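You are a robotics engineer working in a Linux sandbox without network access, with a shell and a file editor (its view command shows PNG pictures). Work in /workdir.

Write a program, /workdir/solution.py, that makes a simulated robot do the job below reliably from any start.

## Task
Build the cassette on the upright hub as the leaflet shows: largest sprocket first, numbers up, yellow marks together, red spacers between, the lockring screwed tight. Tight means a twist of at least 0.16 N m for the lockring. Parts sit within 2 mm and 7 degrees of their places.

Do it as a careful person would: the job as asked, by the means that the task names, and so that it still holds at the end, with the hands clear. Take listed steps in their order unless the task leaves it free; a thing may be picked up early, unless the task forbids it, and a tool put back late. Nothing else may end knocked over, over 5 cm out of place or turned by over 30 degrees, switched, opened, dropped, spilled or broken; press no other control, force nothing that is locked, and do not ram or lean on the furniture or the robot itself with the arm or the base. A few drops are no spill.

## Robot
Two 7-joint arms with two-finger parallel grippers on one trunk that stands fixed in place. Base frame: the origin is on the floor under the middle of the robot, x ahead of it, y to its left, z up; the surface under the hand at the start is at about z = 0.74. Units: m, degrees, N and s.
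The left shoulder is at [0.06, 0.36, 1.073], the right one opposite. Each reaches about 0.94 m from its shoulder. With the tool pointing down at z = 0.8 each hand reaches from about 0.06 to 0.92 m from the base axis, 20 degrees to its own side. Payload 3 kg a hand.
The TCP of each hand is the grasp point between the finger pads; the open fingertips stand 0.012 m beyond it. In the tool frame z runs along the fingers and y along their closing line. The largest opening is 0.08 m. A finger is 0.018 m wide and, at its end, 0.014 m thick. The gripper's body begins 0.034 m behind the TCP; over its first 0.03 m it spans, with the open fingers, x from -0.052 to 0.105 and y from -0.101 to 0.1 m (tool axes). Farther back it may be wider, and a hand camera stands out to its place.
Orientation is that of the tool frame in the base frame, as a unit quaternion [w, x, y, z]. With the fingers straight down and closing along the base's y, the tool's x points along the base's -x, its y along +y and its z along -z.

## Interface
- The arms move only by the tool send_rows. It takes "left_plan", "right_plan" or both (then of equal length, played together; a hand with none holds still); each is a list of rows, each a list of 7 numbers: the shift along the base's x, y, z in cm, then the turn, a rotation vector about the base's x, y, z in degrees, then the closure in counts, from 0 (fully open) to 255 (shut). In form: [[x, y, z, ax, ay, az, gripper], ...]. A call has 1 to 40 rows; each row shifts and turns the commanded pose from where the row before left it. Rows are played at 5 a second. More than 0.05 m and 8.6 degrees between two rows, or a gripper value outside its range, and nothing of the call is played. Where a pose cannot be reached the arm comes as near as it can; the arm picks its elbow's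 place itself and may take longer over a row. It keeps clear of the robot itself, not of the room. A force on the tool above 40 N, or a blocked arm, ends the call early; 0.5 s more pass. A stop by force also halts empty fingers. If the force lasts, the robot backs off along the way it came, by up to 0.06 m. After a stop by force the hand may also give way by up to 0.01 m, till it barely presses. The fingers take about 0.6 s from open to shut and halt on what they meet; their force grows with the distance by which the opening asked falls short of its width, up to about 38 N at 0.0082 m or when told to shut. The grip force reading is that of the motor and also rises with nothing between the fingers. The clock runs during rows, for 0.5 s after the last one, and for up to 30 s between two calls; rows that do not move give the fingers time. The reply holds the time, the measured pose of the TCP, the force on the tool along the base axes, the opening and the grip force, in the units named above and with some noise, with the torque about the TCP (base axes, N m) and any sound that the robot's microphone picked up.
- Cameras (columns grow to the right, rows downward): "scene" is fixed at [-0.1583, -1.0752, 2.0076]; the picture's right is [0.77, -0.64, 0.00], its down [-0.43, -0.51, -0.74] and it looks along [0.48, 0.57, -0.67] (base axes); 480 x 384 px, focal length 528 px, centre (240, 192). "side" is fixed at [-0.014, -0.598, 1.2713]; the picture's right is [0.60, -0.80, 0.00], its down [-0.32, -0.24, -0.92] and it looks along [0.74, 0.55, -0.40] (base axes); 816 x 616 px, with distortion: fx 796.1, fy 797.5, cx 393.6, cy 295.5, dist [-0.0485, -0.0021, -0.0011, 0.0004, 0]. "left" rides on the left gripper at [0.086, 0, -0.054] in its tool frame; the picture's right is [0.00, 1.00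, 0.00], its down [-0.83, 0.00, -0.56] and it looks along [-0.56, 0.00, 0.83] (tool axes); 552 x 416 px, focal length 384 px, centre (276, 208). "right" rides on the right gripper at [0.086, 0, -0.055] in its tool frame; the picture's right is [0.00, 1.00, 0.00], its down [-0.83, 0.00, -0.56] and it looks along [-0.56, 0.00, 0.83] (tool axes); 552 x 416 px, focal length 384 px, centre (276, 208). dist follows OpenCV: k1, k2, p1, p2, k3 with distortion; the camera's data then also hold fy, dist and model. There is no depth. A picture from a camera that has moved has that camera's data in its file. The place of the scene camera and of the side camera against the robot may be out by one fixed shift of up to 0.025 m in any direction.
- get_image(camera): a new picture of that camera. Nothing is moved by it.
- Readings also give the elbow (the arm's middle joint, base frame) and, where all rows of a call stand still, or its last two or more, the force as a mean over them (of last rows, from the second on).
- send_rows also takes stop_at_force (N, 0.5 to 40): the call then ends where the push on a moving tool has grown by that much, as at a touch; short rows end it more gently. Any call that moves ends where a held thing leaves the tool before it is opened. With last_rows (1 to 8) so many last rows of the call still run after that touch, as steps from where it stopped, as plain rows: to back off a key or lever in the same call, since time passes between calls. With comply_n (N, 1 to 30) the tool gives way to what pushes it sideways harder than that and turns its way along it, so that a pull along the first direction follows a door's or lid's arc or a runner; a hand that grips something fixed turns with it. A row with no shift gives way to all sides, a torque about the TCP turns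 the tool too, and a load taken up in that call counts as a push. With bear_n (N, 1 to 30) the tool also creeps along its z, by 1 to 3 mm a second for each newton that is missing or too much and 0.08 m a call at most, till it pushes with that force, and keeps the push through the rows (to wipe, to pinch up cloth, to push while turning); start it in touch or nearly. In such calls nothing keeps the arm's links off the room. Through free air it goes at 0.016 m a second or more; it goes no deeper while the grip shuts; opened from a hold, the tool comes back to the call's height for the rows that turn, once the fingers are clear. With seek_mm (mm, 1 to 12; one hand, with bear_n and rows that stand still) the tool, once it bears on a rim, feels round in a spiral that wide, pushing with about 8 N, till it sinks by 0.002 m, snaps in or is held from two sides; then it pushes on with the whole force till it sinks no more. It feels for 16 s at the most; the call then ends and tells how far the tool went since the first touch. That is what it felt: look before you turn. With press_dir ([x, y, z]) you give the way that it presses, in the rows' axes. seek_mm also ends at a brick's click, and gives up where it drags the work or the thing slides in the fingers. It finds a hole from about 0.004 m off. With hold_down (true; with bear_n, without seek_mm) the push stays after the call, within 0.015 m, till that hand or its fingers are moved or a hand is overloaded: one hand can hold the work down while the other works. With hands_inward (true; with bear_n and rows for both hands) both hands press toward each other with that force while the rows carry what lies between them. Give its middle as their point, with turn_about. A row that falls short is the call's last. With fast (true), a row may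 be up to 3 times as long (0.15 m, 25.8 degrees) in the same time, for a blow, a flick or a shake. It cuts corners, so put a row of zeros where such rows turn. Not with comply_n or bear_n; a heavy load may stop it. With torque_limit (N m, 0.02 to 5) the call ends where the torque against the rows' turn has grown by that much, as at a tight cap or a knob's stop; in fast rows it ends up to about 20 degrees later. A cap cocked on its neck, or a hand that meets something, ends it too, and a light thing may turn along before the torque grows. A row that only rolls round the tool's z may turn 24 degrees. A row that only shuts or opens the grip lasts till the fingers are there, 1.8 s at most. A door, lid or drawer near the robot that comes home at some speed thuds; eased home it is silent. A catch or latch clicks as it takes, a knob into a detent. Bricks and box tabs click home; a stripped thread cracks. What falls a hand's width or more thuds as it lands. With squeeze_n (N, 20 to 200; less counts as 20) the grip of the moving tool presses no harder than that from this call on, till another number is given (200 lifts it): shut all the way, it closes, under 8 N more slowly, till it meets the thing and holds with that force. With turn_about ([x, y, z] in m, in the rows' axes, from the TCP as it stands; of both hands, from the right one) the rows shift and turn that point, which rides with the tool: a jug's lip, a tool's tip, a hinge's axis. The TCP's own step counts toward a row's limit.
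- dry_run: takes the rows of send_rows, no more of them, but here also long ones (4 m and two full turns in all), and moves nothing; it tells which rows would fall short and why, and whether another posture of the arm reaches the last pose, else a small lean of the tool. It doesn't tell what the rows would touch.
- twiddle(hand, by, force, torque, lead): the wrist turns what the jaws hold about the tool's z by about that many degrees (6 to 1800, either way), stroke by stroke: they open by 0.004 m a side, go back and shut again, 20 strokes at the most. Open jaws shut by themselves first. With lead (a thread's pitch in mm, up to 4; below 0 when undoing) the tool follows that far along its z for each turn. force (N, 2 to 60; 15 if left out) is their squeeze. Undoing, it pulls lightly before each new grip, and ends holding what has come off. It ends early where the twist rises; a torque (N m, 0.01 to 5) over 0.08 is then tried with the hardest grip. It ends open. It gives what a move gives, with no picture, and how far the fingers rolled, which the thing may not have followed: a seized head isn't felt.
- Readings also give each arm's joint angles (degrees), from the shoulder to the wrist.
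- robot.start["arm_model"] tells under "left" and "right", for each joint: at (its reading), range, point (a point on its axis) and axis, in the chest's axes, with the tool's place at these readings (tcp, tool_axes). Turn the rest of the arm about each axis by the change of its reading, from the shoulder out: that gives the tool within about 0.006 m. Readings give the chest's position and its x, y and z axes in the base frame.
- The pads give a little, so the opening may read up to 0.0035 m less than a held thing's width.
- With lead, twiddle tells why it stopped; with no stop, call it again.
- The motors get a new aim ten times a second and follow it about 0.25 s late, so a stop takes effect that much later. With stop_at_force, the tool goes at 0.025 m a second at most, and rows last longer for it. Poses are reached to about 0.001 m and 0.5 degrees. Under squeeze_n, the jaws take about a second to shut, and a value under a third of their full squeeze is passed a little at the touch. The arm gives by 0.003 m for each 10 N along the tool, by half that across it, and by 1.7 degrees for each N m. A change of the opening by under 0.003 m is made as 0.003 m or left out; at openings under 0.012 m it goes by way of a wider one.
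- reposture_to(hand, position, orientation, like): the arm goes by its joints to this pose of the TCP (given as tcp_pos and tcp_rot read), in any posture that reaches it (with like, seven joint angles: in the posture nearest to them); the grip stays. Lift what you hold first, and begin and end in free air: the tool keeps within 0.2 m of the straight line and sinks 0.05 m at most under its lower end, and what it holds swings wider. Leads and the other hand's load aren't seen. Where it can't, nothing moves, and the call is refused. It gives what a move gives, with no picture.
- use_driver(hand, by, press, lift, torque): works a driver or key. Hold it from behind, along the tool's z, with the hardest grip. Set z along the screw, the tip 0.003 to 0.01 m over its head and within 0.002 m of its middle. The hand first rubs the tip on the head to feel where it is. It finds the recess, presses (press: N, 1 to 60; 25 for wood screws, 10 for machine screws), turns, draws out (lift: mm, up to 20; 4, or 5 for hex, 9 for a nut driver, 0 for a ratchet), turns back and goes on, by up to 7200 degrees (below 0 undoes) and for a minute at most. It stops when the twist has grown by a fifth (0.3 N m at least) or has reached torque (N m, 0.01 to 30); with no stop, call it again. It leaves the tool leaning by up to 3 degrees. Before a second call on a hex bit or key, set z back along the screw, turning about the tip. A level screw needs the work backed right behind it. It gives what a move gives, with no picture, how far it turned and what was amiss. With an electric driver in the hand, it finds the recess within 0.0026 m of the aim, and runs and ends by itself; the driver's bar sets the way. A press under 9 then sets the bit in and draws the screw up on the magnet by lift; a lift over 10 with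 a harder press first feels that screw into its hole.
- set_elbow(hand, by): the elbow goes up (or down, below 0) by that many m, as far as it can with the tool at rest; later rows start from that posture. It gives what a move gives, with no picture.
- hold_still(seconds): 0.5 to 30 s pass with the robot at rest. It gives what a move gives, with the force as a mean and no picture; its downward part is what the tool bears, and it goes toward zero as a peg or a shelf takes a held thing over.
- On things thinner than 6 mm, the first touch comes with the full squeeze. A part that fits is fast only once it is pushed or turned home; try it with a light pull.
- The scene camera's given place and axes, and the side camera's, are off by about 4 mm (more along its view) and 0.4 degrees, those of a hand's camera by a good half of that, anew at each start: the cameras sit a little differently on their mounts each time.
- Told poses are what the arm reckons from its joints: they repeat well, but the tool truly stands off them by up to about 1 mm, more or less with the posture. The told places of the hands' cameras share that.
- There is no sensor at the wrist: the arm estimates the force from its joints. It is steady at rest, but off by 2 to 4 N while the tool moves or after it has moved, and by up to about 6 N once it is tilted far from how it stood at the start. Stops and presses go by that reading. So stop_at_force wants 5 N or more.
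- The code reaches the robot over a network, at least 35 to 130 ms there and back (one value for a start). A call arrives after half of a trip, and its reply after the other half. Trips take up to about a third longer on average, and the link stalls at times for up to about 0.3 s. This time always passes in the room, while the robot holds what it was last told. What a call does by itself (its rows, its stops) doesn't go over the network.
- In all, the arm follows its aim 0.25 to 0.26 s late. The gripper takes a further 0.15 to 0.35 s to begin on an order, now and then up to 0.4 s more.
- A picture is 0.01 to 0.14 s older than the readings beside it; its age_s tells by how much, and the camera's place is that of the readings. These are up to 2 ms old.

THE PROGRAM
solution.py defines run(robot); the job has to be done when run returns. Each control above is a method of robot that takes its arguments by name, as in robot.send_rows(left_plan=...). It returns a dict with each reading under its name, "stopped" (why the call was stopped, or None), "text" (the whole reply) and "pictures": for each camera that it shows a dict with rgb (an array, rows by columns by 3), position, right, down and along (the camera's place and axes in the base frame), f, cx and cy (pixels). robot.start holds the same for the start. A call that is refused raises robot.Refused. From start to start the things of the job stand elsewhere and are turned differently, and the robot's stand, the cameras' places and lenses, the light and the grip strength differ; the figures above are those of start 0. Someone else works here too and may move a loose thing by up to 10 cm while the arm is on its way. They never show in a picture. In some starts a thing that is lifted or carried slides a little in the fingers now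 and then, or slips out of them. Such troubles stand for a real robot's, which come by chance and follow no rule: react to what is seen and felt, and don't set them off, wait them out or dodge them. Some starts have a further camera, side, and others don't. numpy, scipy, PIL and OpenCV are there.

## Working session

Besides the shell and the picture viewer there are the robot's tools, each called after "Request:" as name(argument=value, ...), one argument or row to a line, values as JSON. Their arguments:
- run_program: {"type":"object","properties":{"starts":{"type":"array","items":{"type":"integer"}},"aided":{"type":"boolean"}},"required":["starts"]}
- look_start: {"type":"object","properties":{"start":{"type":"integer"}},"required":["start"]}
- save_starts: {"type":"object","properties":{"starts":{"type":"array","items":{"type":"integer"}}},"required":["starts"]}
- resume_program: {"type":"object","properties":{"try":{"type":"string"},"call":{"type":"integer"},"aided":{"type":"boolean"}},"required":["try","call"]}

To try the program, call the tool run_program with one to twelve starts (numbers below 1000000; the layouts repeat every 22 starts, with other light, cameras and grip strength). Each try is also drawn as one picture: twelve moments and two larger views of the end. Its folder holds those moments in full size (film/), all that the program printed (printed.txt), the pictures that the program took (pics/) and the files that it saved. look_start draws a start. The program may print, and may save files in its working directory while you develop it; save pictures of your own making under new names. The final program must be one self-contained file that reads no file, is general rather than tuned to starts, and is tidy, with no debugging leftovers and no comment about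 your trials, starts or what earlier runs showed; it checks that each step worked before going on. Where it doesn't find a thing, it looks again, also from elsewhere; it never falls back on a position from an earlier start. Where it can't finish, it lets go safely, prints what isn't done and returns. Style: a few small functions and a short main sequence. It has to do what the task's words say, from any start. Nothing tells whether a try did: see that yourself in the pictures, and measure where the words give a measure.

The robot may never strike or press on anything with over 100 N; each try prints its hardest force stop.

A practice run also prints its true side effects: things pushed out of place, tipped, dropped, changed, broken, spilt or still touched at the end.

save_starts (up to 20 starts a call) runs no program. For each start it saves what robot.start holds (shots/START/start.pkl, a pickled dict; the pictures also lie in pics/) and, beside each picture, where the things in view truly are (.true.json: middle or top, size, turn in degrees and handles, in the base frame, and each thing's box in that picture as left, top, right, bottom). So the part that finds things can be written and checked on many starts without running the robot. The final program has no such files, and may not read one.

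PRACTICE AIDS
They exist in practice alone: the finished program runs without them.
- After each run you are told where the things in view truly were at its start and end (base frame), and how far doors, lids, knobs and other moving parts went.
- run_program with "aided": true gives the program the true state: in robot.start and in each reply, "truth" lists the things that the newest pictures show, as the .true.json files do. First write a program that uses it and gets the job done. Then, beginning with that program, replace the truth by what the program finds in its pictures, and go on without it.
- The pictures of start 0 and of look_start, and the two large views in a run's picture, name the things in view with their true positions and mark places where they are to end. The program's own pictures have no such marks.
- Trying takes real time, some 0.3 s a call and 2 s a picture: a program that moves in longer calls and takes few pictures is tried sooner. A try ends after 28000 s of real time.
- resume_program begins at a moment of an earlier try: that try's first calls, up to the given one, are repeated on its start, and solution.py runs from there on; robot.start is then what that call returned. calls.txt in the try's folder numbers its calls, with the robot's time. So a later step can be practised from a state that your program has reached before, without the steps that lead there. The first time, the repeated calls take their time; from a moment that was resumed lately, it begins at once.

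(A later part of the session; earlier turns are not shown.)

View /workdir/v/a.png

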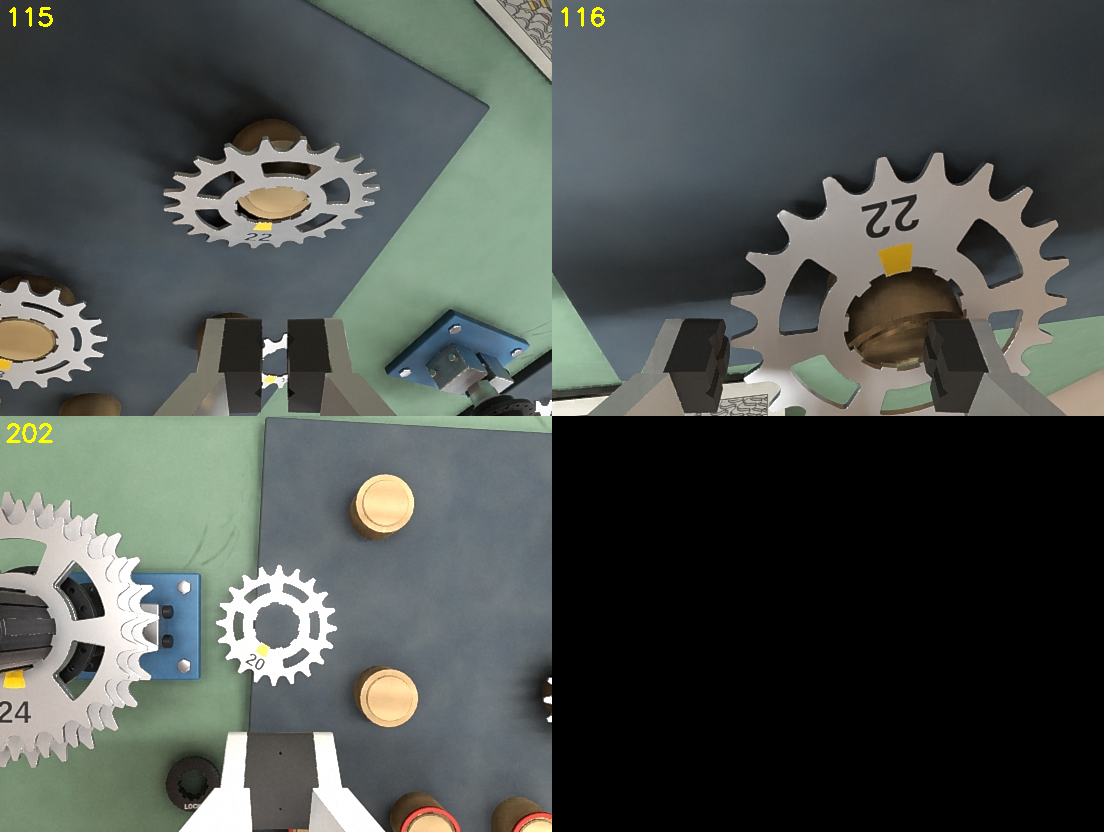

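```bash
cd /workdir; wc -l src/*.py; cat src/a_geometry.py src/b_vision.py
```

```text
   97 src/a_geometry.py
  229 src/b_vision.py
  229 src/c_hand.py
  243 src/d_find.py
  276 src/e_pick.py
  165 src/f_fit.py
   81 src/g_main.py
   30 src/z_dev.py
 1350 total
"""Builds the cassette on the upright hub and screws the lockring tight.

Sprockets that are wider than the jaws are tipped on their posts and pinched by their faces;
the other parts are taken across their diameter. Every part is measured before it is gripped,
again over the hub, and once more on the stack. Lengths are in m, angles in degrees.
"""
from collections import Counter
from contextlib import suppress

import cv2
import numpy as np
from scipy.ndimage import map_coordinates, maximum_filter1d
from scipy.optimize import least_squares
from scipy.spatial.transform import Rotation

TEETH = (28, 26, 24, 22, 20, 18, 16, 14, 12)
UP = np.array([0.0, 0.0, 1.0])
FINGERTIP = 0.012       # how far the fingers reach beyond the TCP
WIDE_OPEN = 0.08
SPLINE_RADIUS = 0.0173
AXLE_RISE = 0.0026      # the axle's end stands this far over the splines
FIRST_SEAT = 0.0374     # and this far over the shoulder that bears the stack
PINCH_PITCH = 62        # how steeply the fingers point down when they take a sprocket by its faces


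class Setback(Exception):
    """A step did not work out."""


# ---------------------------------------------------------------- geometry

def sin(angle):
    return np.sin(np.radians(angle))


def cos(angle):
    return np.cos(np.radians(angle))


def wrap(angle):
    return (angle + 180) % 360 - 180


def heading(angle):
    """Level unit vector(s) at this azimuth."""
    return np.stack([cos(angle), sin(angle), np.zeros_like(angle, float)], -1)


def circle(radius):
    return radius * heading(np.arange(0, 360, 10))


def apart(one, other):
    """The distance of two points as seen from above."""
    return np.linalg.norm((one - other)[..., :2], axis=-1)


def azimuth(vector):
    return np.degrees(np.arctan2(vector[1], vector[0]))


def turn(axis, angle):
    return Rotation.from_rotvec(np.asarray(axis, float) * angle, degrees=True)


def frame(y, z):
    return Rotation.from_matrix(np.column_stack([np.cross(y, z), y, z]))


class Pose:
    """A place and an orientation. A part's origin is the middle of its top face, x its mark."""

    def __init__(self, at, rot=Rotation.identity()):
        self.at, self.rot = np.array(at, float), rot
        self.x, self.y, self.z = rot.as_matrix().T
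        self.tilt = np.degrees(np.arccos(np.clip(self.z[2], -1, 1)))

    def __matmul__(self, other):
        return Pose(self.place(other.at), self.rot * other.rot)

    def __add__(self, shift):
        return Pose(self.at + shift, self.rot)

    def __sub__(self, shift):
        return Pose(self.at - shift, self.rot)

    def inv(self):
        return Pose(-self.rot.inv().apply(self.at), self.rot.inv())

    def place(self, points):
        return self.at + np.asarray(points) @ self.rot.as_matrix().T

    def turned(self, axis, angle, about=None):
        about, rot = self.at if about is None else about, turn(axis, angle)
        return Pose(about + rot.apply(self.at - about), rot * self.rot)


# ---------------------------------------------------------------- pictures

class View:
    """A hand camera's picture, with the camera's place corrected by its measured mount."""

    def __init__(self, picture, mount, hub=None):
        self.hub = hub
        axes = np.column_stack([picture['right'], picture['down'], picture['along']])
        self.told = Pose(picture['position'], Rotation.from_matrix(axes))
        self.focal, self.middle = picture['f'], np.array([picture['cx'], picture['cy']]) - 0.5
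        red, green, blue = cv2.split(cv2.GaussianBlur(np.float32(picture['rgb']), (0, 0), 0.6))
        light = (red + green + blue) / 3
        self.shades = {'light': light, 'dark': -light, 'red': np.maximum(red - 1.3 * green, 0), 'blue': blue - red,
                       'yellow': np.maximum(np.minimum(red, green) - 1.4 * blue, 0),
                       'steel': light - 2 * np.maximum(green - (red + blue) / 2 - 0.08 * light, 0),
                       'not green': 200 * np.minimum(red + blue - 2 * green, 0) / (light + 10)}
        self.size = np.array(red.shape[::-1])
        self.set_mount(mount)

    def set_mount(self, mount):
        camera = self.told @ Pose(mount[:3], Rotation.from_rotvec(mount[3:6]))
        self.at, self.axes = camera.at, camera.rot.as_matrix()

    def project(self, points):
        seen = (points - self.at) @ self.axes
        return self.middle + self.focal * seen[..., :2] / np.maximum(seen[..., 2:], 1e-3)

    def slope(self, points, normals):
        """Pixels by which the points' images move along the normals, per metre of shift."""
        seen = (points - self.at) @ self.axes
        depthward = -np.sum(normals * seen[:, :2], 1) / seen[:, 2]
        return (self.focal / seen[:, 2:] * np.c_[normals, depthward]) @ self.axes.T

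    def sample(self, shade, points):
        pixels = self.project(points)
        return map_coordinates(self.shades[shade], [pixels[..., 1], pixels[..., 0]], order=1, mode='nearest')

    def shows(self, points):
        pixels = self.project(points)
        return np.all((pixels > 4) & (pixels < self.size - 5), -1)

    def behind_hub(self, points):
        if self.hub is None:
            return np.zeros(len(points), bool)
        start, ray = points - self.hub.at + UP * AXLE_RISE, self.at - points
        nearest = -np.sum(start[:, :2] * ray[:, :2], 1) / np.sum(ray[:, :2] ** 2, 1)
        passing = start + ray * np.minimum(np.maximum(nearest, 0), -start[:, 2] / ray[:, 2])[:, None]
        return (start[:, 2] < 0) & (np.hypot(passing[:, 0], passing[:, 1]) < SPLINE_RADIUS)


def mm_grid(half):
    """Points one millimetre apart on a square in the plane z = 0."""
    steps = np.arange(-round(half * 1000), round(half * 1000) + 1) / 1000
    x, y = np.meshgrid(steps, steps)
    return np.stack([x, y, 0 * x], -1)


def band(radii, inner, outer):
    inside = (radii >= inner) & (radii <= outer)
    return inside / inside.sum()


def arc(radius, first, last, count, outward):
    """Edge points on a circle, with the directions that point out of the material."""
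    radial = heading(np.linspace(first, last, count))
    return np.c_[radius * radial, outward * radial]


class Ring:
    """A flat round part, known by one shade that sets it off from what lies round it."""

    def __init__(self, name, shade, bore, radius, thickness):
        self.name, self.shade, self.bore, self.radius, self.thickness = name, shade, bore, radius, thickness
        self.outline, self.is_wide = self.draw_outline(), 2 * radius > WIDE_OPEN
        grid = mm_grid(radius + 0.006)
        self.kernel = self.draw_kernel(np.hypot(grid[..., 0], grid[..., 1]), azimuth(grid.transpose(2, 0, 1)))

    def draw_outline(self):
        circles = [(self.radius, 1), (self.bore, -1)] if self.bore else [(self.radius, 1)]
        return np.vstack([arc(radius, 0, 354, 60, outward) for radius, outward in circles])

    def draw_kernel(self, radii, angles):
        around = band(radii, self.radius + 0.002, self.radius + 0.005)
        if self.bore:
            around = (around + band(radii, self.bore - 0.006, self.bore - 0.002)) / 2
        return band(radii, self.bore, self.radius) - around

    def response(self, flat):
        return cv2.filter2D(flat, -1, np.float32(self.kernel), borderType=cv2.BORDER_REPLICATE)

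    def orient(self, view, pose, response):
        return pose


class Sprocket(Ring):
    """A toothed plate, known by the number of its teeth and turned by its yellow mark."""

    def __init__(self, teeth):
        self.teeth, self.pitch_radius = teeth, 0.00635 / sin(180 / teeth)
        super().__init__(f'sprocket {teeth}', 'steel', 0.0175, self.pitch_radius + 0.0024, 0.0016)

    def draw_outline(self):
        seat, flank = np.array([10, 30, 50]), np.array([0.0005, 0.0017, 0.0029, 0.0041])
        roller = np.array([self.pitch_radius, 0, 0])
        tip = self.pitch_radius + 0.0033
        half = np.vstack([np.c_[roller + 0.004 * heading(180 - seat), heading(-seat)],
                          np.c_[roller + 0.004 * heading(114) + np.outer(flank, heading(24)), np.tile(heading(-66), (4, 1))],
                          np.r_[tip * heading(180 / self.teeth - 0.017 / tip), heading(180 / self.teeth)]])
        gap = np.vstack([half, half * [1, -1, 1, 1, -1, 1]]).reshape(-1, 3)
        edges = [turn(UP, 90 + 360 * k / self.teeth).apply(gap).reshape(-1, 6) for k in range(self.teeth)]
        rim = self.pitch_radius - (0.0097 if self.teeth > 20 else 0.0087)
        for window in range(60, 360, 60) if self.teeth >= 20 else ():
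            edges += [arc(0.0245, window - 16, window + 16, 8, 1), arc(rim, window - 17, window + 17, 10, -1)]
            for side in (-1, 1):
                spoke = np.outer(np.linspace(0.0265, rim - 0.002, 4), heading(window + side * 20.85))
                edges.append(np.c_[spoke, np.tile(heading(window - side * 69.15), (4, 1))])
        return np.vstack(edges)

    def draw_kernel(self, radii, angles):
        teeth = band(radii, self.pitch_radius - 0.003, self.pitch_radius + 0.002)
        return -teeth * np.exp(1j * self.teeth * np.radians(angles - 90))

    def response(self, flat):
        real, imaginary = (cv2.filter2D(flat, -1, np.float32(part), borderType=cv2.BORDER_REPLICATE)
                           for part in (self.kernel.real, self.kernel.imag))
        return real + 1j * imaginary

    def yellowness(self, view, pose, turns):
        radii = np.linspace(0.0175, min(0.023, self.pitch_radius - 0.0055), 4)
        patches = heading(np.add.outer(turns, np.linspace(-9, 9, 7)))[:, :, None] * radii[:, None]
        return view.sample('yellow', pose.place(patches)).mean((1, 2))

    def orient(self, view, pose, response):
        turns = (np.degrees(np.angle(response)) + 360 * np.arange(self.teeth)) / self.teeth
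        yellow = self.yellowness(view, pose, turns)
        yellow[np.abs(wrap(turns)).argmin()] += 15      # a hidden mark is taken to be where it was expected
        return pose.turned(pose.z, turns[yellow.argmax()])


SPROCKETS = [Sprocket(teeth) for teeth in TEETH]
SPACER = Ring('spacer', 'red', 0.0176, 0.0205, 0.00256)
LOCKRING = Ring('lockring', 'not green', 0, 0.0202, 0.004)
LOCKRING_ON_STEEL = Ring('lockring', 'dark', 0, 0.0202, 0.004)
AXLE = Ring('axle', 'light', 0, 0.0085, 0)
ORDER = [part for sprocket in SPROCKETS for part in (sprocket, SPACER)][:-1]


def matches(view, part, plane, reach, count=1, contrast=None):
    """The likeliest poses of the part within reach of the plane's origin, with their scores.

    With a limit to the contrast, a dull part counts for as much as a shiny one.
    """
    grid = mm_grid(reach + part.radius + 0.006)
    points = plane.place(grid)
    flat = view.sample(part.shade, points)
    response = part.response(np.minimum(flat, np.percentile(view.shades[part.shade], 25) + contrast) if contrast else flat)
    score = np.abs(response) if np.iscomplexobj(response) else response.copy()
    score *= view.shows(points) & (np.linalg.norm(grid, axis=-1) <= reach)
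    found = []
    for _ in range(count):
        best = np.unravel_index(score.argmax(), score.shape)
        found.append((score[best], part.orient(view, Pose(points[best], plane.rot), response[best])))
        score[np.linalg.norm(grid - grid[best], axis=-1) < part.radius] = 0
    return found


def find_edges(view, part, pose, reach):
    """Looks along the outline's normals for edges: points, image normals, offsets in pixels."""
    points, outward = pose.place(part.outline[:, :3]), pose.rot.apply(part.outline[:, 3:])
    to_camera = view.at - points
    wall_shows = np.sum(to_camera * outward, 1) > 0.05 * np.linalg.norm(to_camera, axis=1)
    points = points - np.outer(wall_shows, pose.z) * part.thickness
    usable = view.shows(points) & ~view.behind_hub(points) & ~(wall_shows & isinstance(part, Sprocket))
    points, outward = points[usable], outward[usable]
    pixels = view.project(points)
    along = view.project(points + 1e-4 * np.cross(pose.z, outward)) - pixels
    normals = along[:, ::-1] * [-1, 1] / (np.linalg.norm(along, axis=1, keepdims=True) + 1e-12)
    normals *= np.sign(np.sum(normals * (view.project(points + 1e-4 * outward) - pixels), 1))[:, None]
    steps = np.arange(-reach - 1, reach + 1.01, 0.25)
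    lines = pixels[:, None] + normals[:, None] * steps[:, None]
    profile = map_coordinates(view.shades[part.shade], [lines[..., 1], lines[..., 0]], order=1, mode='nearest')
    drop = profile[:, :-4] - profile[:, 4:]
    if isinstance(part, Sprocket):
        drop *= np.sign(profile[:, :1] - profile[:, -1:])
    peak, row = drop[:, 2:-2].argmax(1) + 2, np.arange(len(drop))
    before, at, after = drop[row, peak - 2], drop[row, peak], drop[row, peak + 2]
    offsets = steps[peak + 2] + 0.5 * np.clip(0.5 * (before - after) / (before - 2 * at + after - 1e-9), -1, 1)
    return points, normals, np.where(at > 5, offsets, 50)


def refine(view, part, pose, play, lean):
    """Fits the outline to the picture: the pose, and the share of the outline that agrees.

    play and lean tell how well the height and the tilt are known beforehand. The seventh unknown
    is the amount by which blur swells the part's image.
    """
    spread = np.r_[0.01, 0.01, play, np.radians([lean, lean, 5]), 0.3]
    moved, misfit = np.zeros(7), np.zeros(0)
    for reach in (6, 5, 4, 3, 2, 2, 1.5, 1.5):
        points, normals, offsets = find_edges(view, part, pose, reach)
        offsets, slope = offsets - moved[6], view.slope(points, normals)
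        jacobian, step = np.c_[slope, np.cross(points - pose.at, slope), np.ones(len(points))], np.zeros(7)
        for _ in range(4):
            weights = 1 / ((0.2 * reach) ** 2 + (offsets - jacobian @ step) ** 2)
            step = np.linalg.solve(jacobian.T @ (jacobian * weights[:, None]) + np.diag(spread ** -2),
                                   jacobian.T @ (weights * offsets) - moved / spread ** 2)
        moved, misfit = moved + step, offsets - jacobian @ step
        pose = Pose(pose.at + step[:3], Rotation.from_rotvec(step[3:6]) * pose.rot)
    return pose, np.sum(np.abs(misfit) < 0.6) / max(len(misfit), 0.3 * len(part.outline))


def measure(view, part, planes, reach=0.012, play=0.003, lean=4):
    """The best fit of the part near any of the planes: its pose and its quality."""
    found = sorted((matches(view, part, plane, reach)[0] for plane in planes), key=lambda match: -match[0])
    return max((refine(view, part, pose, play, lean) for _, pose in found[:3]), key=lambda fit: fit[1])


def slants(at):
    """Planes through a point: the level one, and leaning ones all round."""
    return [Pose(at)] + [Pose(at).turned(heading(side), tilt) for tilt in (12, 20, 27, 34, 45)
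                         for side in np.arange(0, 360, 7 / sin(tilt))]


def follow(view, part, expected, reach):
    """Like measure, for a part that is most likely just where the first plane puts it."""
    near, far = refine(view, part, expected[0], 0.003, 4), measure(view, part, expected, reach)
    return near if near[1] > far[1] + 0.05 else far
```

```bash
cd /workdir; cat src/c_hand.py src/d_find.py
```

```text
# ---------------------------------------------------------------- hands

CAMERA_AT, CAMERA_LOOKS = np.array([0.086, 0, -0.054]), np.array([-0.5614, 0, 0.8275])
TRAVEL_HEIGHT, CARRY_HEIGHT = 0.97, 0.82
HUB_HULL = np.vstack([circle(radius) - UP * depth for radius, depth in ((0.027, 0), (0.059, 0.037), (0.03, 0.1), (0.03, 0.14))])


def downward(side, lean):
    """Fingers down, the camera toward the azimuth `side`, the fingers leaning that way by `lean`."""
    return frame(heading(side - 90), sin(lean) * heading(side) - cos(lean) * UP)


def at_least(pose, height):
    return pose + UP * max(0, height - pose.at[2])


def in_body(tool, points, margin):
    """Which of the points the gripper's body meets as it comes along its z to this pose."""
    x, y, z = tool.inv().place(points).T
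    return (z < margin - 0.034) & (x > -0.052 - margin) & (x < 0.105 + margin) & (np.abs(y) < 0.101 + margin)


def in_fingers(tool, points, opening):
    x, y, z = tool.inv().place(points).T
    return (z < FINGERTIP) & (np.abs(x) < 0.011) & (np.abs(np.abs(y) - opening / 2 - 0.005) < 0.012)


class Hand:
    """One arm with its gripper and camera.

    `hub` is the axle's end as this arm has measured it, `aim` the pose that the next rows count
    from, and `way_back` leads to where the thing in the fingers was picked up.
    """

    def __init__(self, robot, side):
        self.robot, self.side, self.outward = robot, side, 1 if side == 'left' else -1
        self.reading, self.opening, self.mount, self.hub = robot.start, WIDE_OPEN, np.zeros(6), None
        self.aim, self.way_back = self.pose, []
        self.shoulder = np.array([0.06, 0.36 * self.outward, 1.073])
        self.home, self.home_joints = Pose([0.58, 0.36 * self.outward, 1.05], downward(45 * self.outward, 0)), None

    @property
    def pose(self):
        turned = Rotation.from_quat(np.roll(self.reading[f'{self.side}_tcp_rot'], -1))
        return Pose(self.reading[f'{self.side}_tcp_pos'], turned)

    @property
    def width(self):
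        return self.reading[f'{self.side}_gripper_width']

    def stances(self, *sides_and_leans):
        """Downward orientations, the camera's side counted outward from straight ahead."""
        return [downward(side * self.outward, lean) for side, lean in sides_and_leans]

    def edgewise(self, direction, pitch):
        """Fingers toward the azimuth `direction` and down by `pitch`, one over the other, camera outward."""
        ahead = heading(direction)
        return frame(self.outward * (sin(pitch) * ahead + cos(pitch) * UP), cos(pitch) * ahead - sin(pitch) * UP)

    def rows(self, poses, step, swing):
        closure, rows, last = 255 * (1 - self.opening / WIDE_OPEN), [], self.aim
        for pose in poses:
            shift, twist = pose.at - last.at, (pose.rot * last.rot.inv()).as_rotvec(degrees=True)
            count = int(max(np.linalg.norm(shift) / step, np.linalg.norm(twist) / swing)) + 1
            rows += [np.r_[shift * 100 / count, twist / count, closure].tolist()] * count
            last = pose
        return rows

    def send(self, rows, **options):
        """Plays the rows; tells whether they ran to their end."""
        for first in range(0, len(rows), 40):
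            self.reading = self.robot.send_rows(**{f'{self.side}_plan': rows[first:first + 40]}, **options)
            log_call(self, options)
            if self.reading['stopped'] or 'short' in self.reading['text']:
                return False
        return True

    def move(self, *poses, step=0.04, **options):
        """Goes through the poses in straight lines; tells whether it came to the last."""
        whole = self.send(self.rows([*poses, poses[-1]], step, 8), **options)
        log_miss(self, poses[-1], whole)
        self.aim = poses[-1] if whole and 'stop_at_force' in options else self.pose
        return whole and np.linalg.norm(self.pose.at - poses[-1].at) < 0.005

    def go(self, *poses, **options):
        if not self.move(*poses, **options):
            raise Setback(self.reading['stopped'] or f'the {self.side} hand fell short')

    def touch(self, lowest):
        """Sinks gently toward the pose, till something bears the tool."""
        self.move(lowest, step=0.002, stop_at_force=8)

    def seek(self, reach):
        """Presses what is held down and feels round for the fit, then pushes it home."""
        self.send(self.rows([self.aim] * 5, 1, 8), bear_n=8, seek_mm=reach, press_dir=[0, 0, -1])
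        self.aim = self.pose

    def grip(self, opening, **options):
        self.opening = float(np.clip(opening, 0, WIDE_OPEN))
        self.send(self.rows([self.aim] * 7, 1, 8), **options)

    def twiddle(self, **options):
        """Turns what lies between the jaws; gives the reason if it stopped early."""
        self.reading = self.robot.twiddle(hand=self.side, **options)
        self.aim, self.opening = self.pose, self.width
        return self.reading['stopped'] or ''

    def reaches(self, first, *others):
        """Whether the arm can go through these poses with a little length to spare."""
        poses = [first] + [pose + 0.012 * heading(azimuth(pose.at - self.shoulder)) for pose in others]
        return 'short' not in self.robot.dry_run(**{f'{self.side}_plan': self.rows(poses, 4, 360)})['text']

    def lean_out(self, pose, about):
        """The pose, leant about a point by as little as brings it within reach, or None."""
        tools = (pose.turned(heading(azimuth(about - self.shoulder) - 90), lean, about) for lean in range(0, 25, 8))
        return next((tool for tool in tools if self.can_roll(tool) and self.reaches(*self.route(tool))), None)

    def clears_hub(self, tool):
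        """Whether the gripper's body, at this pose, is clear of the hub with a whole cassette on it."""
        return self.hub is None or not in_body(tool, self.hub.at + HUB_HULL, 0.009).any()

    def can_see(self, tool, target):
        """Whether, at this pose, the fingers are clear of the cassette and the camera sees past it to the target."""
        if self.hub is None:
            return True
        ray = np.linspace(target, tool.place(CAMERA_AT), 40)
        hidden = (apart(ray, self.hub.at) < 0.075) & (np.abs(ray[:, 2] - self.hub.at[2] + FIRST_SEAT) < 0.01)
        return not hidden.any() and (apart(tool.at, self.hub.at) > 0.11 or tool.at[2] > self.hub.at[2] + 0.018)

    def roll(self, pose):
        """The camera's side, counted outward from the arm's direction, within the wrist's range."""
        return (self.outward * (azimuth(pose.x) - azimuth(pose.at - self.shoulder)) + 45) % 360 - 45

    def can_roll(self, pose):
        return -18 < self.roll(pose) < 288

    def route(self, goal, start=None):
        """The way to the goal over the top of everything on the table, rolling the way that the wrist can."""
        first, last = at_least(start or self.aim, TRAVEL_HEIGHT), at_least(goal, TRAVEL_HEIGHT)
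        swing = self.outward * (self.roll(last) - self.roll(first))
        halfway = Pose((first.at + last.at) / 2, first.rot * turn(UP, -swing / 2))
        return (first, halfway, last, goal) if abs(swing) > 130 else (first, last, goal)

    def approach(self, goal):
        """Like route, but straight if the hand is close by already."""
        step = self.aim.inv() @ goal
        return (goal,) if step.rot.magnitude() < 1 and apart(self.aim.at, goal.at) < 0.12 else self.route(goal)

    def carry(self, goal, girth):
        """Takes what is held, within `girth` of the TCP, to the goal, no higher than the posts and the hub demand."""
        start, hull, poses = self.aim, self.hub.at + HUB_HULL, []
        swing = self.outward * (self.roll(goal) - self.roll(start))
        rest = (goal.rot * (turn(UP, swing) * start.rot).inv()).as_rotvec()
        for share in np.linspace(0, 1, int(max(apart(goal.at, start.at) / 0.035, abs(swing) / 20)) + 2):
            at = start.at + share * (goal.at - start.at)
            lowest = np.max(hull[apart(hull, at) < girth + 0.025, 2], initial=0) + 0.024
            pose = Pose([*at[:2], max(lowest, CARRY_HEIGHT)], Rotation.from_rotvec(share * rest) * turn(UP, share * swing) * start.rot)
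            while not self.clears_hub(pose):
                pose += UP * 0.01
            poses.append(pose)
        heights = maximum_filter1d([pose.at[2] for pose in poses], 3)
        self.go(*map(at_least, poses, heights), goal)

    def look(self):
        return View(self.robot.get_image(camera=self.side)['pictures'][self.side], self.mount, self.hub)

    def look_at(self, target, distance, orientations):
        """A picture with the target in its middle, from the first orientation that is free and in reach."""
        for rot in orientations:
            goal = Pose(target - rot.apply(distance * CAMERA_LOOKS + CAMERA_AT), rot)
            free = self.clears_hub(goal) and self.can_see(goal, target)
            if free and self.reaches(*self.route(goal)) and self.move(*self.route(goal)):
                return self.look()
        return None

    def beside_hub(self, rot):
        """A pose with room for the arm to change its posture."""
        return Pose([self.hub.at[0] - 0.01, self.hub.at[1] + 0.17 * self.outward, 0.99], rot)

    def reposture(self, goal, joints):
        try:
            self.reading = self.robot.reposture_to(hand=self.side, position=goal.at.tolist(), like=joints,
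                                                   orientation=np.roll(goal.rot.as_quat(), 1).tolist())
        except self.robot.Refused as refusal:
            raise Setback(f'the {self.side} arm cannot change its posture: {refusal}')
        self.aim = self.pose

    def park(self):
        """Goes home and takes up the posture that the arm first had there."""
        if self.aim.z[2] > -0.3:
            self.move(*self.route(self.beside_hub(self.edgewise(0, 0))))
            with suppress(Setback):
                self.reposture(self.beside_hub(self.edgewise(0, PINCH_PITCH)), self.home_joints)
        if self.aim.z[2] < -0.3:
            self.move(*self.route(self.home))
        joints = self.reading[f'{self.side}_joint angles']
        self.home_joints = self.home_joints or joints
        if np.abs(np.subtract(joints, self.home_joints)).max() > 20:
            self.reposture(self.home, self.home_joints)

    def shut(self):
        """Closes the jaws gently, then with their full force."""
        self.grip(0, squeeze_n=20)
        self.grip(0, squeeze_n=200)

    def lift(self, shift):
        """Lifts what has just been gripped, and sees that it comes along."""
        self.way_back, width = [self.aim], self.width
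        self.go(self.aim + shift / 3, self.aim + shift, step=0.005)
        if self.width < width - 0.005:
            raise Setback('the part did not come with the hand')

    def release(self, opening, retreat):
        """Opens the fingers and draws them back."""
        self.grip(opening)
        self.way_back = []
        self.move(self.aim - self.aim.z * retreat, step=0.005)

    def clear_away(self):
        """Takes whatever is still in the fingers back to where it came from, and goes home."""
        self.park()
        if self.way_back and self.width > 0.0005:
            self.move(*self.route(self.way_back[0] + UP * 0.03))
            self.move(*self.way_back, step=0.003, stop_at_force=10)
            self.release(self.width + 0.012, 0.04)
            self.park()
        self.way_back = []


# ---------------------------------------------------------------- finding things

TABLE, MAT, POST = 0.74, 0.75, 0.774        # heights that the searches begin from
HUB_HEIGHT = 0.162
SURVEY_REACH = 0.27
COLLAR = 0.005                              # length of the lockring's thread


def spot(view, part, at):
    """All the places near `at` where the picture shows such a part lying level, with their quality."""
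    for floor in (TABLE + COLLAR,) if part is LOCKRING else (POST, MAT):
        plane = Pose([at[0], at[1], floor + part.thickness])
        for _, guess in matches(view, part, plane, SURVEY_REACH, 6 if part is SPACER else 2):
            pose, quality = refine(view, part, guess, 0.001 if part is LOCKRING else 0.005, 4)
            if quality > (0.8 if part in SPROCKETS else 0.65) and pose.tilt < 8:
                yield quality, part, pose


def is_raised(pose):
    """Whether a part lies level with room for the fingertips under it, as on a post."""
    return pose.tilt < 7 and pose.at[2] > (MAT + POST) / 2


def is_plausible(pose):
    return pose.tilt < 65 and TABLE - 0.008 < pose.at[2] < POST + 0.03 and 0.53 < pose.at[0] < 0.98


def spot_fallen(views, part, known):
    """Places apart from the known ones where the part may lie leaning, dull or half hidden, likeliest first."""
    hints = [(score, view, guess) for view, at in views
             for score, guess in matches(view, part, Pose([*at[:2], (MAT + POST) / 2]), SURVEY_REACH, 10 if part is SPACER else 5, 65)
             if is_plausible(guess) and is_new(part, guess, known)]
    fits = [measure(view, part, slants(guess.at), reach=0.03, play=0.01, lean=8)
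            for _, view, guess in sorted(hints, key=lambda hint: -hint[0])[:12]]
    return [pose for _, pose in distinct((quality, part, pose) for pose, quality in fits if quality > 0.45 and is_plausible(pose))]


def is_new(part, pose, found):
    return all(apart(pose.at, other.at) > 0.025 for kind, other in found if kind.shade == part.shade)


def distinct(sightings):
    """The best of the sightings at each place, best first."""
    found = []
    for quality, part, pose in sorted(sightings, key=lambda sighting: -sighting[0]):
        if is_new(part, pose, found):
            found.append((part, pose))
    return found


def inspect(hand, part, pose):
    """Measures a part from close by: its pose, and whether it lies the right way up."""
    from_mark = [hand.edgewise(tipping_direction(pose), pitch) for pitch in (90, 80, 70, 60) if part.is_wide]
    unmarked = None
    from_above = hand.stances((0, 34), (0, 22))
    for distance, stances in ((0.17, from_mark + from_above), (0.28, from_above + hand.stances((30, 0), (60, 0))),
                              (0.28, hand.stances((180, 0), (140, 0), (100, 0))), (0.28, hand.stances((260, 0), (220, 0), (90, -10)))):
        view = hand.look_at(pose.at, distance, stances)
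        if not view:
            continue
        flat, aslant = (measure(view, part, planes, reach=0.035, play=0.006) for planes in ([Pose(pose.at)], slants(pose.at)))
        seen, quality = flat if flat[1] > aslant[1] - 0.05 else aslant
        log('inspect', part.name, seen, quality, part.yellowness(view, seen, [0]) if part in SPROCKETS else '')
        if quality > 0.6 and is_plausible(seen):
            if part not in SPROCKETS or part.yellowness(view, seen, [0])[0] > 15:
                return seen, True
            unmarked = seen if quality > 0.75 else unmarked
    if not unmarked:
        raise Setback(f'{part.name} is not where it was')
    return unmarked, False


def tipping_direction(pose):
    """From the mark across the sprocket, as far as an arm can push that way and a finger gets under the rim."""
    direction, lean = np.clip(azimuth(-pose.x), -50, 50), azimuth(pose.z)
    return direction if pose.tilt < 15 else lean + np.clip(wrap(direction - lean), -100, 100)


def along_row(pose, loose):
    """A spacer's pose, with x along the row in which it lies."""
    gaps = [other.at - pose.at for part, other in loose if part is SPACER and other is not pose]
    return pose.turned(pose.z, azimuth(min(gaps, key=np.linalg.norm)) - azimuth(pose.x)) if gaps else pose


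def calibrate(hand, sprocket, pose):
    """Finds how the camera sits on the hand from pictures of one sprocket taken all round."""
    sightings = []
    for side, lean, distance in ((0, -10, 0.16), (0, 28, 0.14), (45, 10, 0.13), (90, -10, 0.14), (90, 25, 0.16),
                                 (135, 10, 0.2), (175, 25, 0.14), (175, -10, 0.16), (90, 8, 0.22)):
        view = hand.look_at(pose.at, distance, hand.stances((side, lean)))
        seen, quality = measure(view, sprocket, [pose]) if view else (None, 0)
        if quality > 0.7:
            points, normals, offsets = find_edges(view, sprocket, seen, 1.5)
            good = np.abs(offsets) < 1
            sightings.append((view, seen.inv().place(points[good]), normals[good],
                              np.sum(view.project(points[good]) * normals[good], 1) + offsets[good]))

    def misfit(unknowns):
        plate = Pose(pose.at + unknowns[6:9], turn(UP, azimuth(pose.x) + np.degrees(unknowns[9])))
        for view, *_ in sightings:
            view.set_mount(unknowns[:6])
        return np.concatenate([np.sum(view.project(plate.place(points)) * normals, 1) + unknowns[10] - edges
                               for view, points, normals, edges in sightings])

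    if len(sightings) < 7:
        return False
    fit = least_squares(misfit, np.zeros(11), loss='soft_l1', f_scale=0.3, x_scale=[1e-3] * 3 + [1e-2] * 3 + [1e-3] * 3 + [1e-2, 1])
    log('calibrate', hand.side, len(sightings), fit.x[:3] * 1000, np.degrees(fit.x[3:6]), np.percentile(np.abs(fit.fun), [50, 95]), (pose.at + fit.x[6:9]) * 1000)
    if np.percentile(np.abs(fit.fun), 95) > 2:
        return False
    hand.mount = fit.x[:6]
    return True


def blue_plate(view, at):
    """The middle of the hub's blue stand, if the picture shows all of it."""
    points = Pose([at[0], at[1], TABLE + 0.006]).place(mm_grid(0.25))
    blue = view.sample('blue', points) * view.shows(points)
    mask = cv2.morphologyEx(np.uint8(blue > 0.65 * np.percentile(blue, 99.7)), cv2.MORPH_OPEN, np.ones((5, 5)))
    if not mask.any():
        return None
    (column, row), sides, _ = cv2.minAreaRect(cv2.findNonZero(mask))
    return points[round(row), round(column)] if np.allclose(sorted(sides), (80, 110), atol=15) else None


def crossing(views, points):
    """Where the lines of sight from the cameras to the points meet."""
    rays = [(point - view.at) / np.linalg.norm(point - view.at) for view, point in zip(views, points)]
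    across = [np.eye(3) - np.outer(ray, ray) for ray in rays]
    return np.linalg.solve(sum(across), sum(matrix @ view.at for matrix, view in zip(across, views)))


def groove_azimuth(view, top):
    """The direction of the hub's yellow groove, from the yellow on its rim."""
    angles = np.arange(0, 360, 0.25)
    rim = top - UP * AXLE_RISE + heading(angles)[:, None] * np.linspace(0.015, 0.0158, 3)[:, None]
    yellow = view.sample('yellow', rim).mean(1)
    log('groove', azimuth(heading(angles[yellow > yellow.max() / 2]).mean(0)), (yellow > yellow.max() / 2).sum() / 4, yellow.max())
    return azimuth(heading(angles[yellow > yellow.max() / 2]).mean(0))


def locate_hub(hand):
    """Measures the axle's end, with x toward the yellow groove, slantwise from several sides."""
    views, ends, guess = [], [], hand.hub.at
    for stances in ([(0, 5), (0, 12)], [(0, 58)], [(70, 0), (50, 10), (30, 10)], [(130, -8), (160, -8)], [(-20, 8), (-10, 15)]):
        view = hand.look_at(guess, 0.16, hand.stances(*stances))
        end, quality = measure(view, AXLE, [Pose(guess)], reach=0.025, play=0.001, lean=0.01) if view else (None, 0)
        log('axle', end and end.at * 1000, quality)
        if quality > 0.7:
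            views.append(view)
            ends.append(end.at)
            guess = end.at
    if len(views) < 3:
        raise Setback('the end of the hub was not made out')
    grooves = [groove_azimuth(view, end) for view, end in zip(views, ends)]
    hand.hub = Pose(crossing(views, ends), turn(UP, grooves[0] + np.median(wrap(np.array(grooves) - grooves[0]))))
    log('hub', hand.hub)


class Bench:
    """The two hands, where the loose parts were last seen, and what is on the hub."""

    def __init__(self, robot):
        self.hands = [Hand(robot, 'left'), Hand(robot, 'right')]
        self.loose, self.posts, self.stack, self.to_fit = [], [], [], list(ORDER)
        self.in_work, self.tried = False, []

    def other(self, hand):
        return self.hands[hand is self.hands[0]]

    @property
    def nearest(self):
        """The hand that has the shorter way to the hub."""
        return min(self.hands, key=lambda hand: np.linalg.norm(hand.hub.at - hand.shoulder))

    def clear_away(self):
        for hand in sorted(self.hands, key=lambda hand: bool(hand.way_back)):
            hand.clear_away()

    def hand_at(self, pose):
        return self.hands[int(pose.at[1] < 0)]

    def note_post(self, part, pose, play):
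        if pose.tilt < 5 and abs(pose.at[2] - part.thickness - POST) < play:
            self.posts.insert(0, (part, pose.at))

    def post_of(self, sprocket):
        return min(self.posts, key=lambda post: post[0] is not sprocket)[1]

    def on_post(self, pose):
        return any(apart(pose.at, post) < 0.03 for _, post in self.posts)

    def survey(self):
        """Looks over the whole table, each hand over its own half, for the parts that are still to be fitted."""
        views = []
        for hand in self.hands:
            for x, y in (0.8, 0.3), (0.66, 0.36), (0.66, 0.18), (0.72, 0.0):
                at = np.array([x, y * hand.outward, POST])
                views.append((hand.look_at(at, 0.34, hand.stances((0, 12), (0, 22), (0, 32))), at))
            hand.park()
        views = [(view, at) for view, at in views if view]
        found = distinct(each for view, at in views for part in {*self.to_fit, LOCKRING} for each in spot(view, part, at))
        self.loose = []
        for part, pose in found:
            if self.missing()[part]:
                self.loose.append((part, along_row(pose, found) if part is SPACER else pose))
        return views

    def missing(self):
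        return Counter(self.to_fit + [LOCKRING]) - Counter(part for part, _ in self.loose)

    def search(self):
        """A survey, and a close look at whatever may be one of the parts that it misses."""
        views = self.survey()
        log('survey missing', [part.name for part in self.missing()], [f'{p.name} {sp(q)}' for p, q in self.loose if not self.on_post(q)])
        for part in self.missing():
            for pose in spot_fallen(views, part, self.loose):
                if self.missing()[part]:
                    log(' suspect', part.name, pose)
                    with suppress(Setback):
                        seen, _ = inspect(self.hand_at(pose), part, pose)
                        self.loose += [(part, seen)] * is_new(part, seen, self.loose)
                    self.hand_at(pose).park()

    def prepare(self):
        """Finds the parts, the cameras' mounts and the hub."""
        for hand in self.hands:
            hand.park()
        stands = [stand for view, at in self.survey() if (stand := blue_plate(view, at)) is not None]
        if not stands:
            raise Setback('the hub was not found')
        for hand in self.hands:
            hand.hub = Pose(np.r_[stands[0][:2], TABLE + HUB_HEIGHT])
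            handy = hand.hub.at + [-0.08, 0.28 * hand.outward, 0]
            targets = sorted((item for item in self.loose if item[0] in SPROCKETS[:7]), key=lambda item: np.linalg.norm(item[1].at - handy))
            if not any(calibrate(hand, *target) for target in targets[:3]):
                raise Setback(f'the {hand.side} camera could not be measured')
            locate_hub(hand)
            hand.park()
        for part, pose in self.loose:
            self.note_post(part, pose, 0.012)
```

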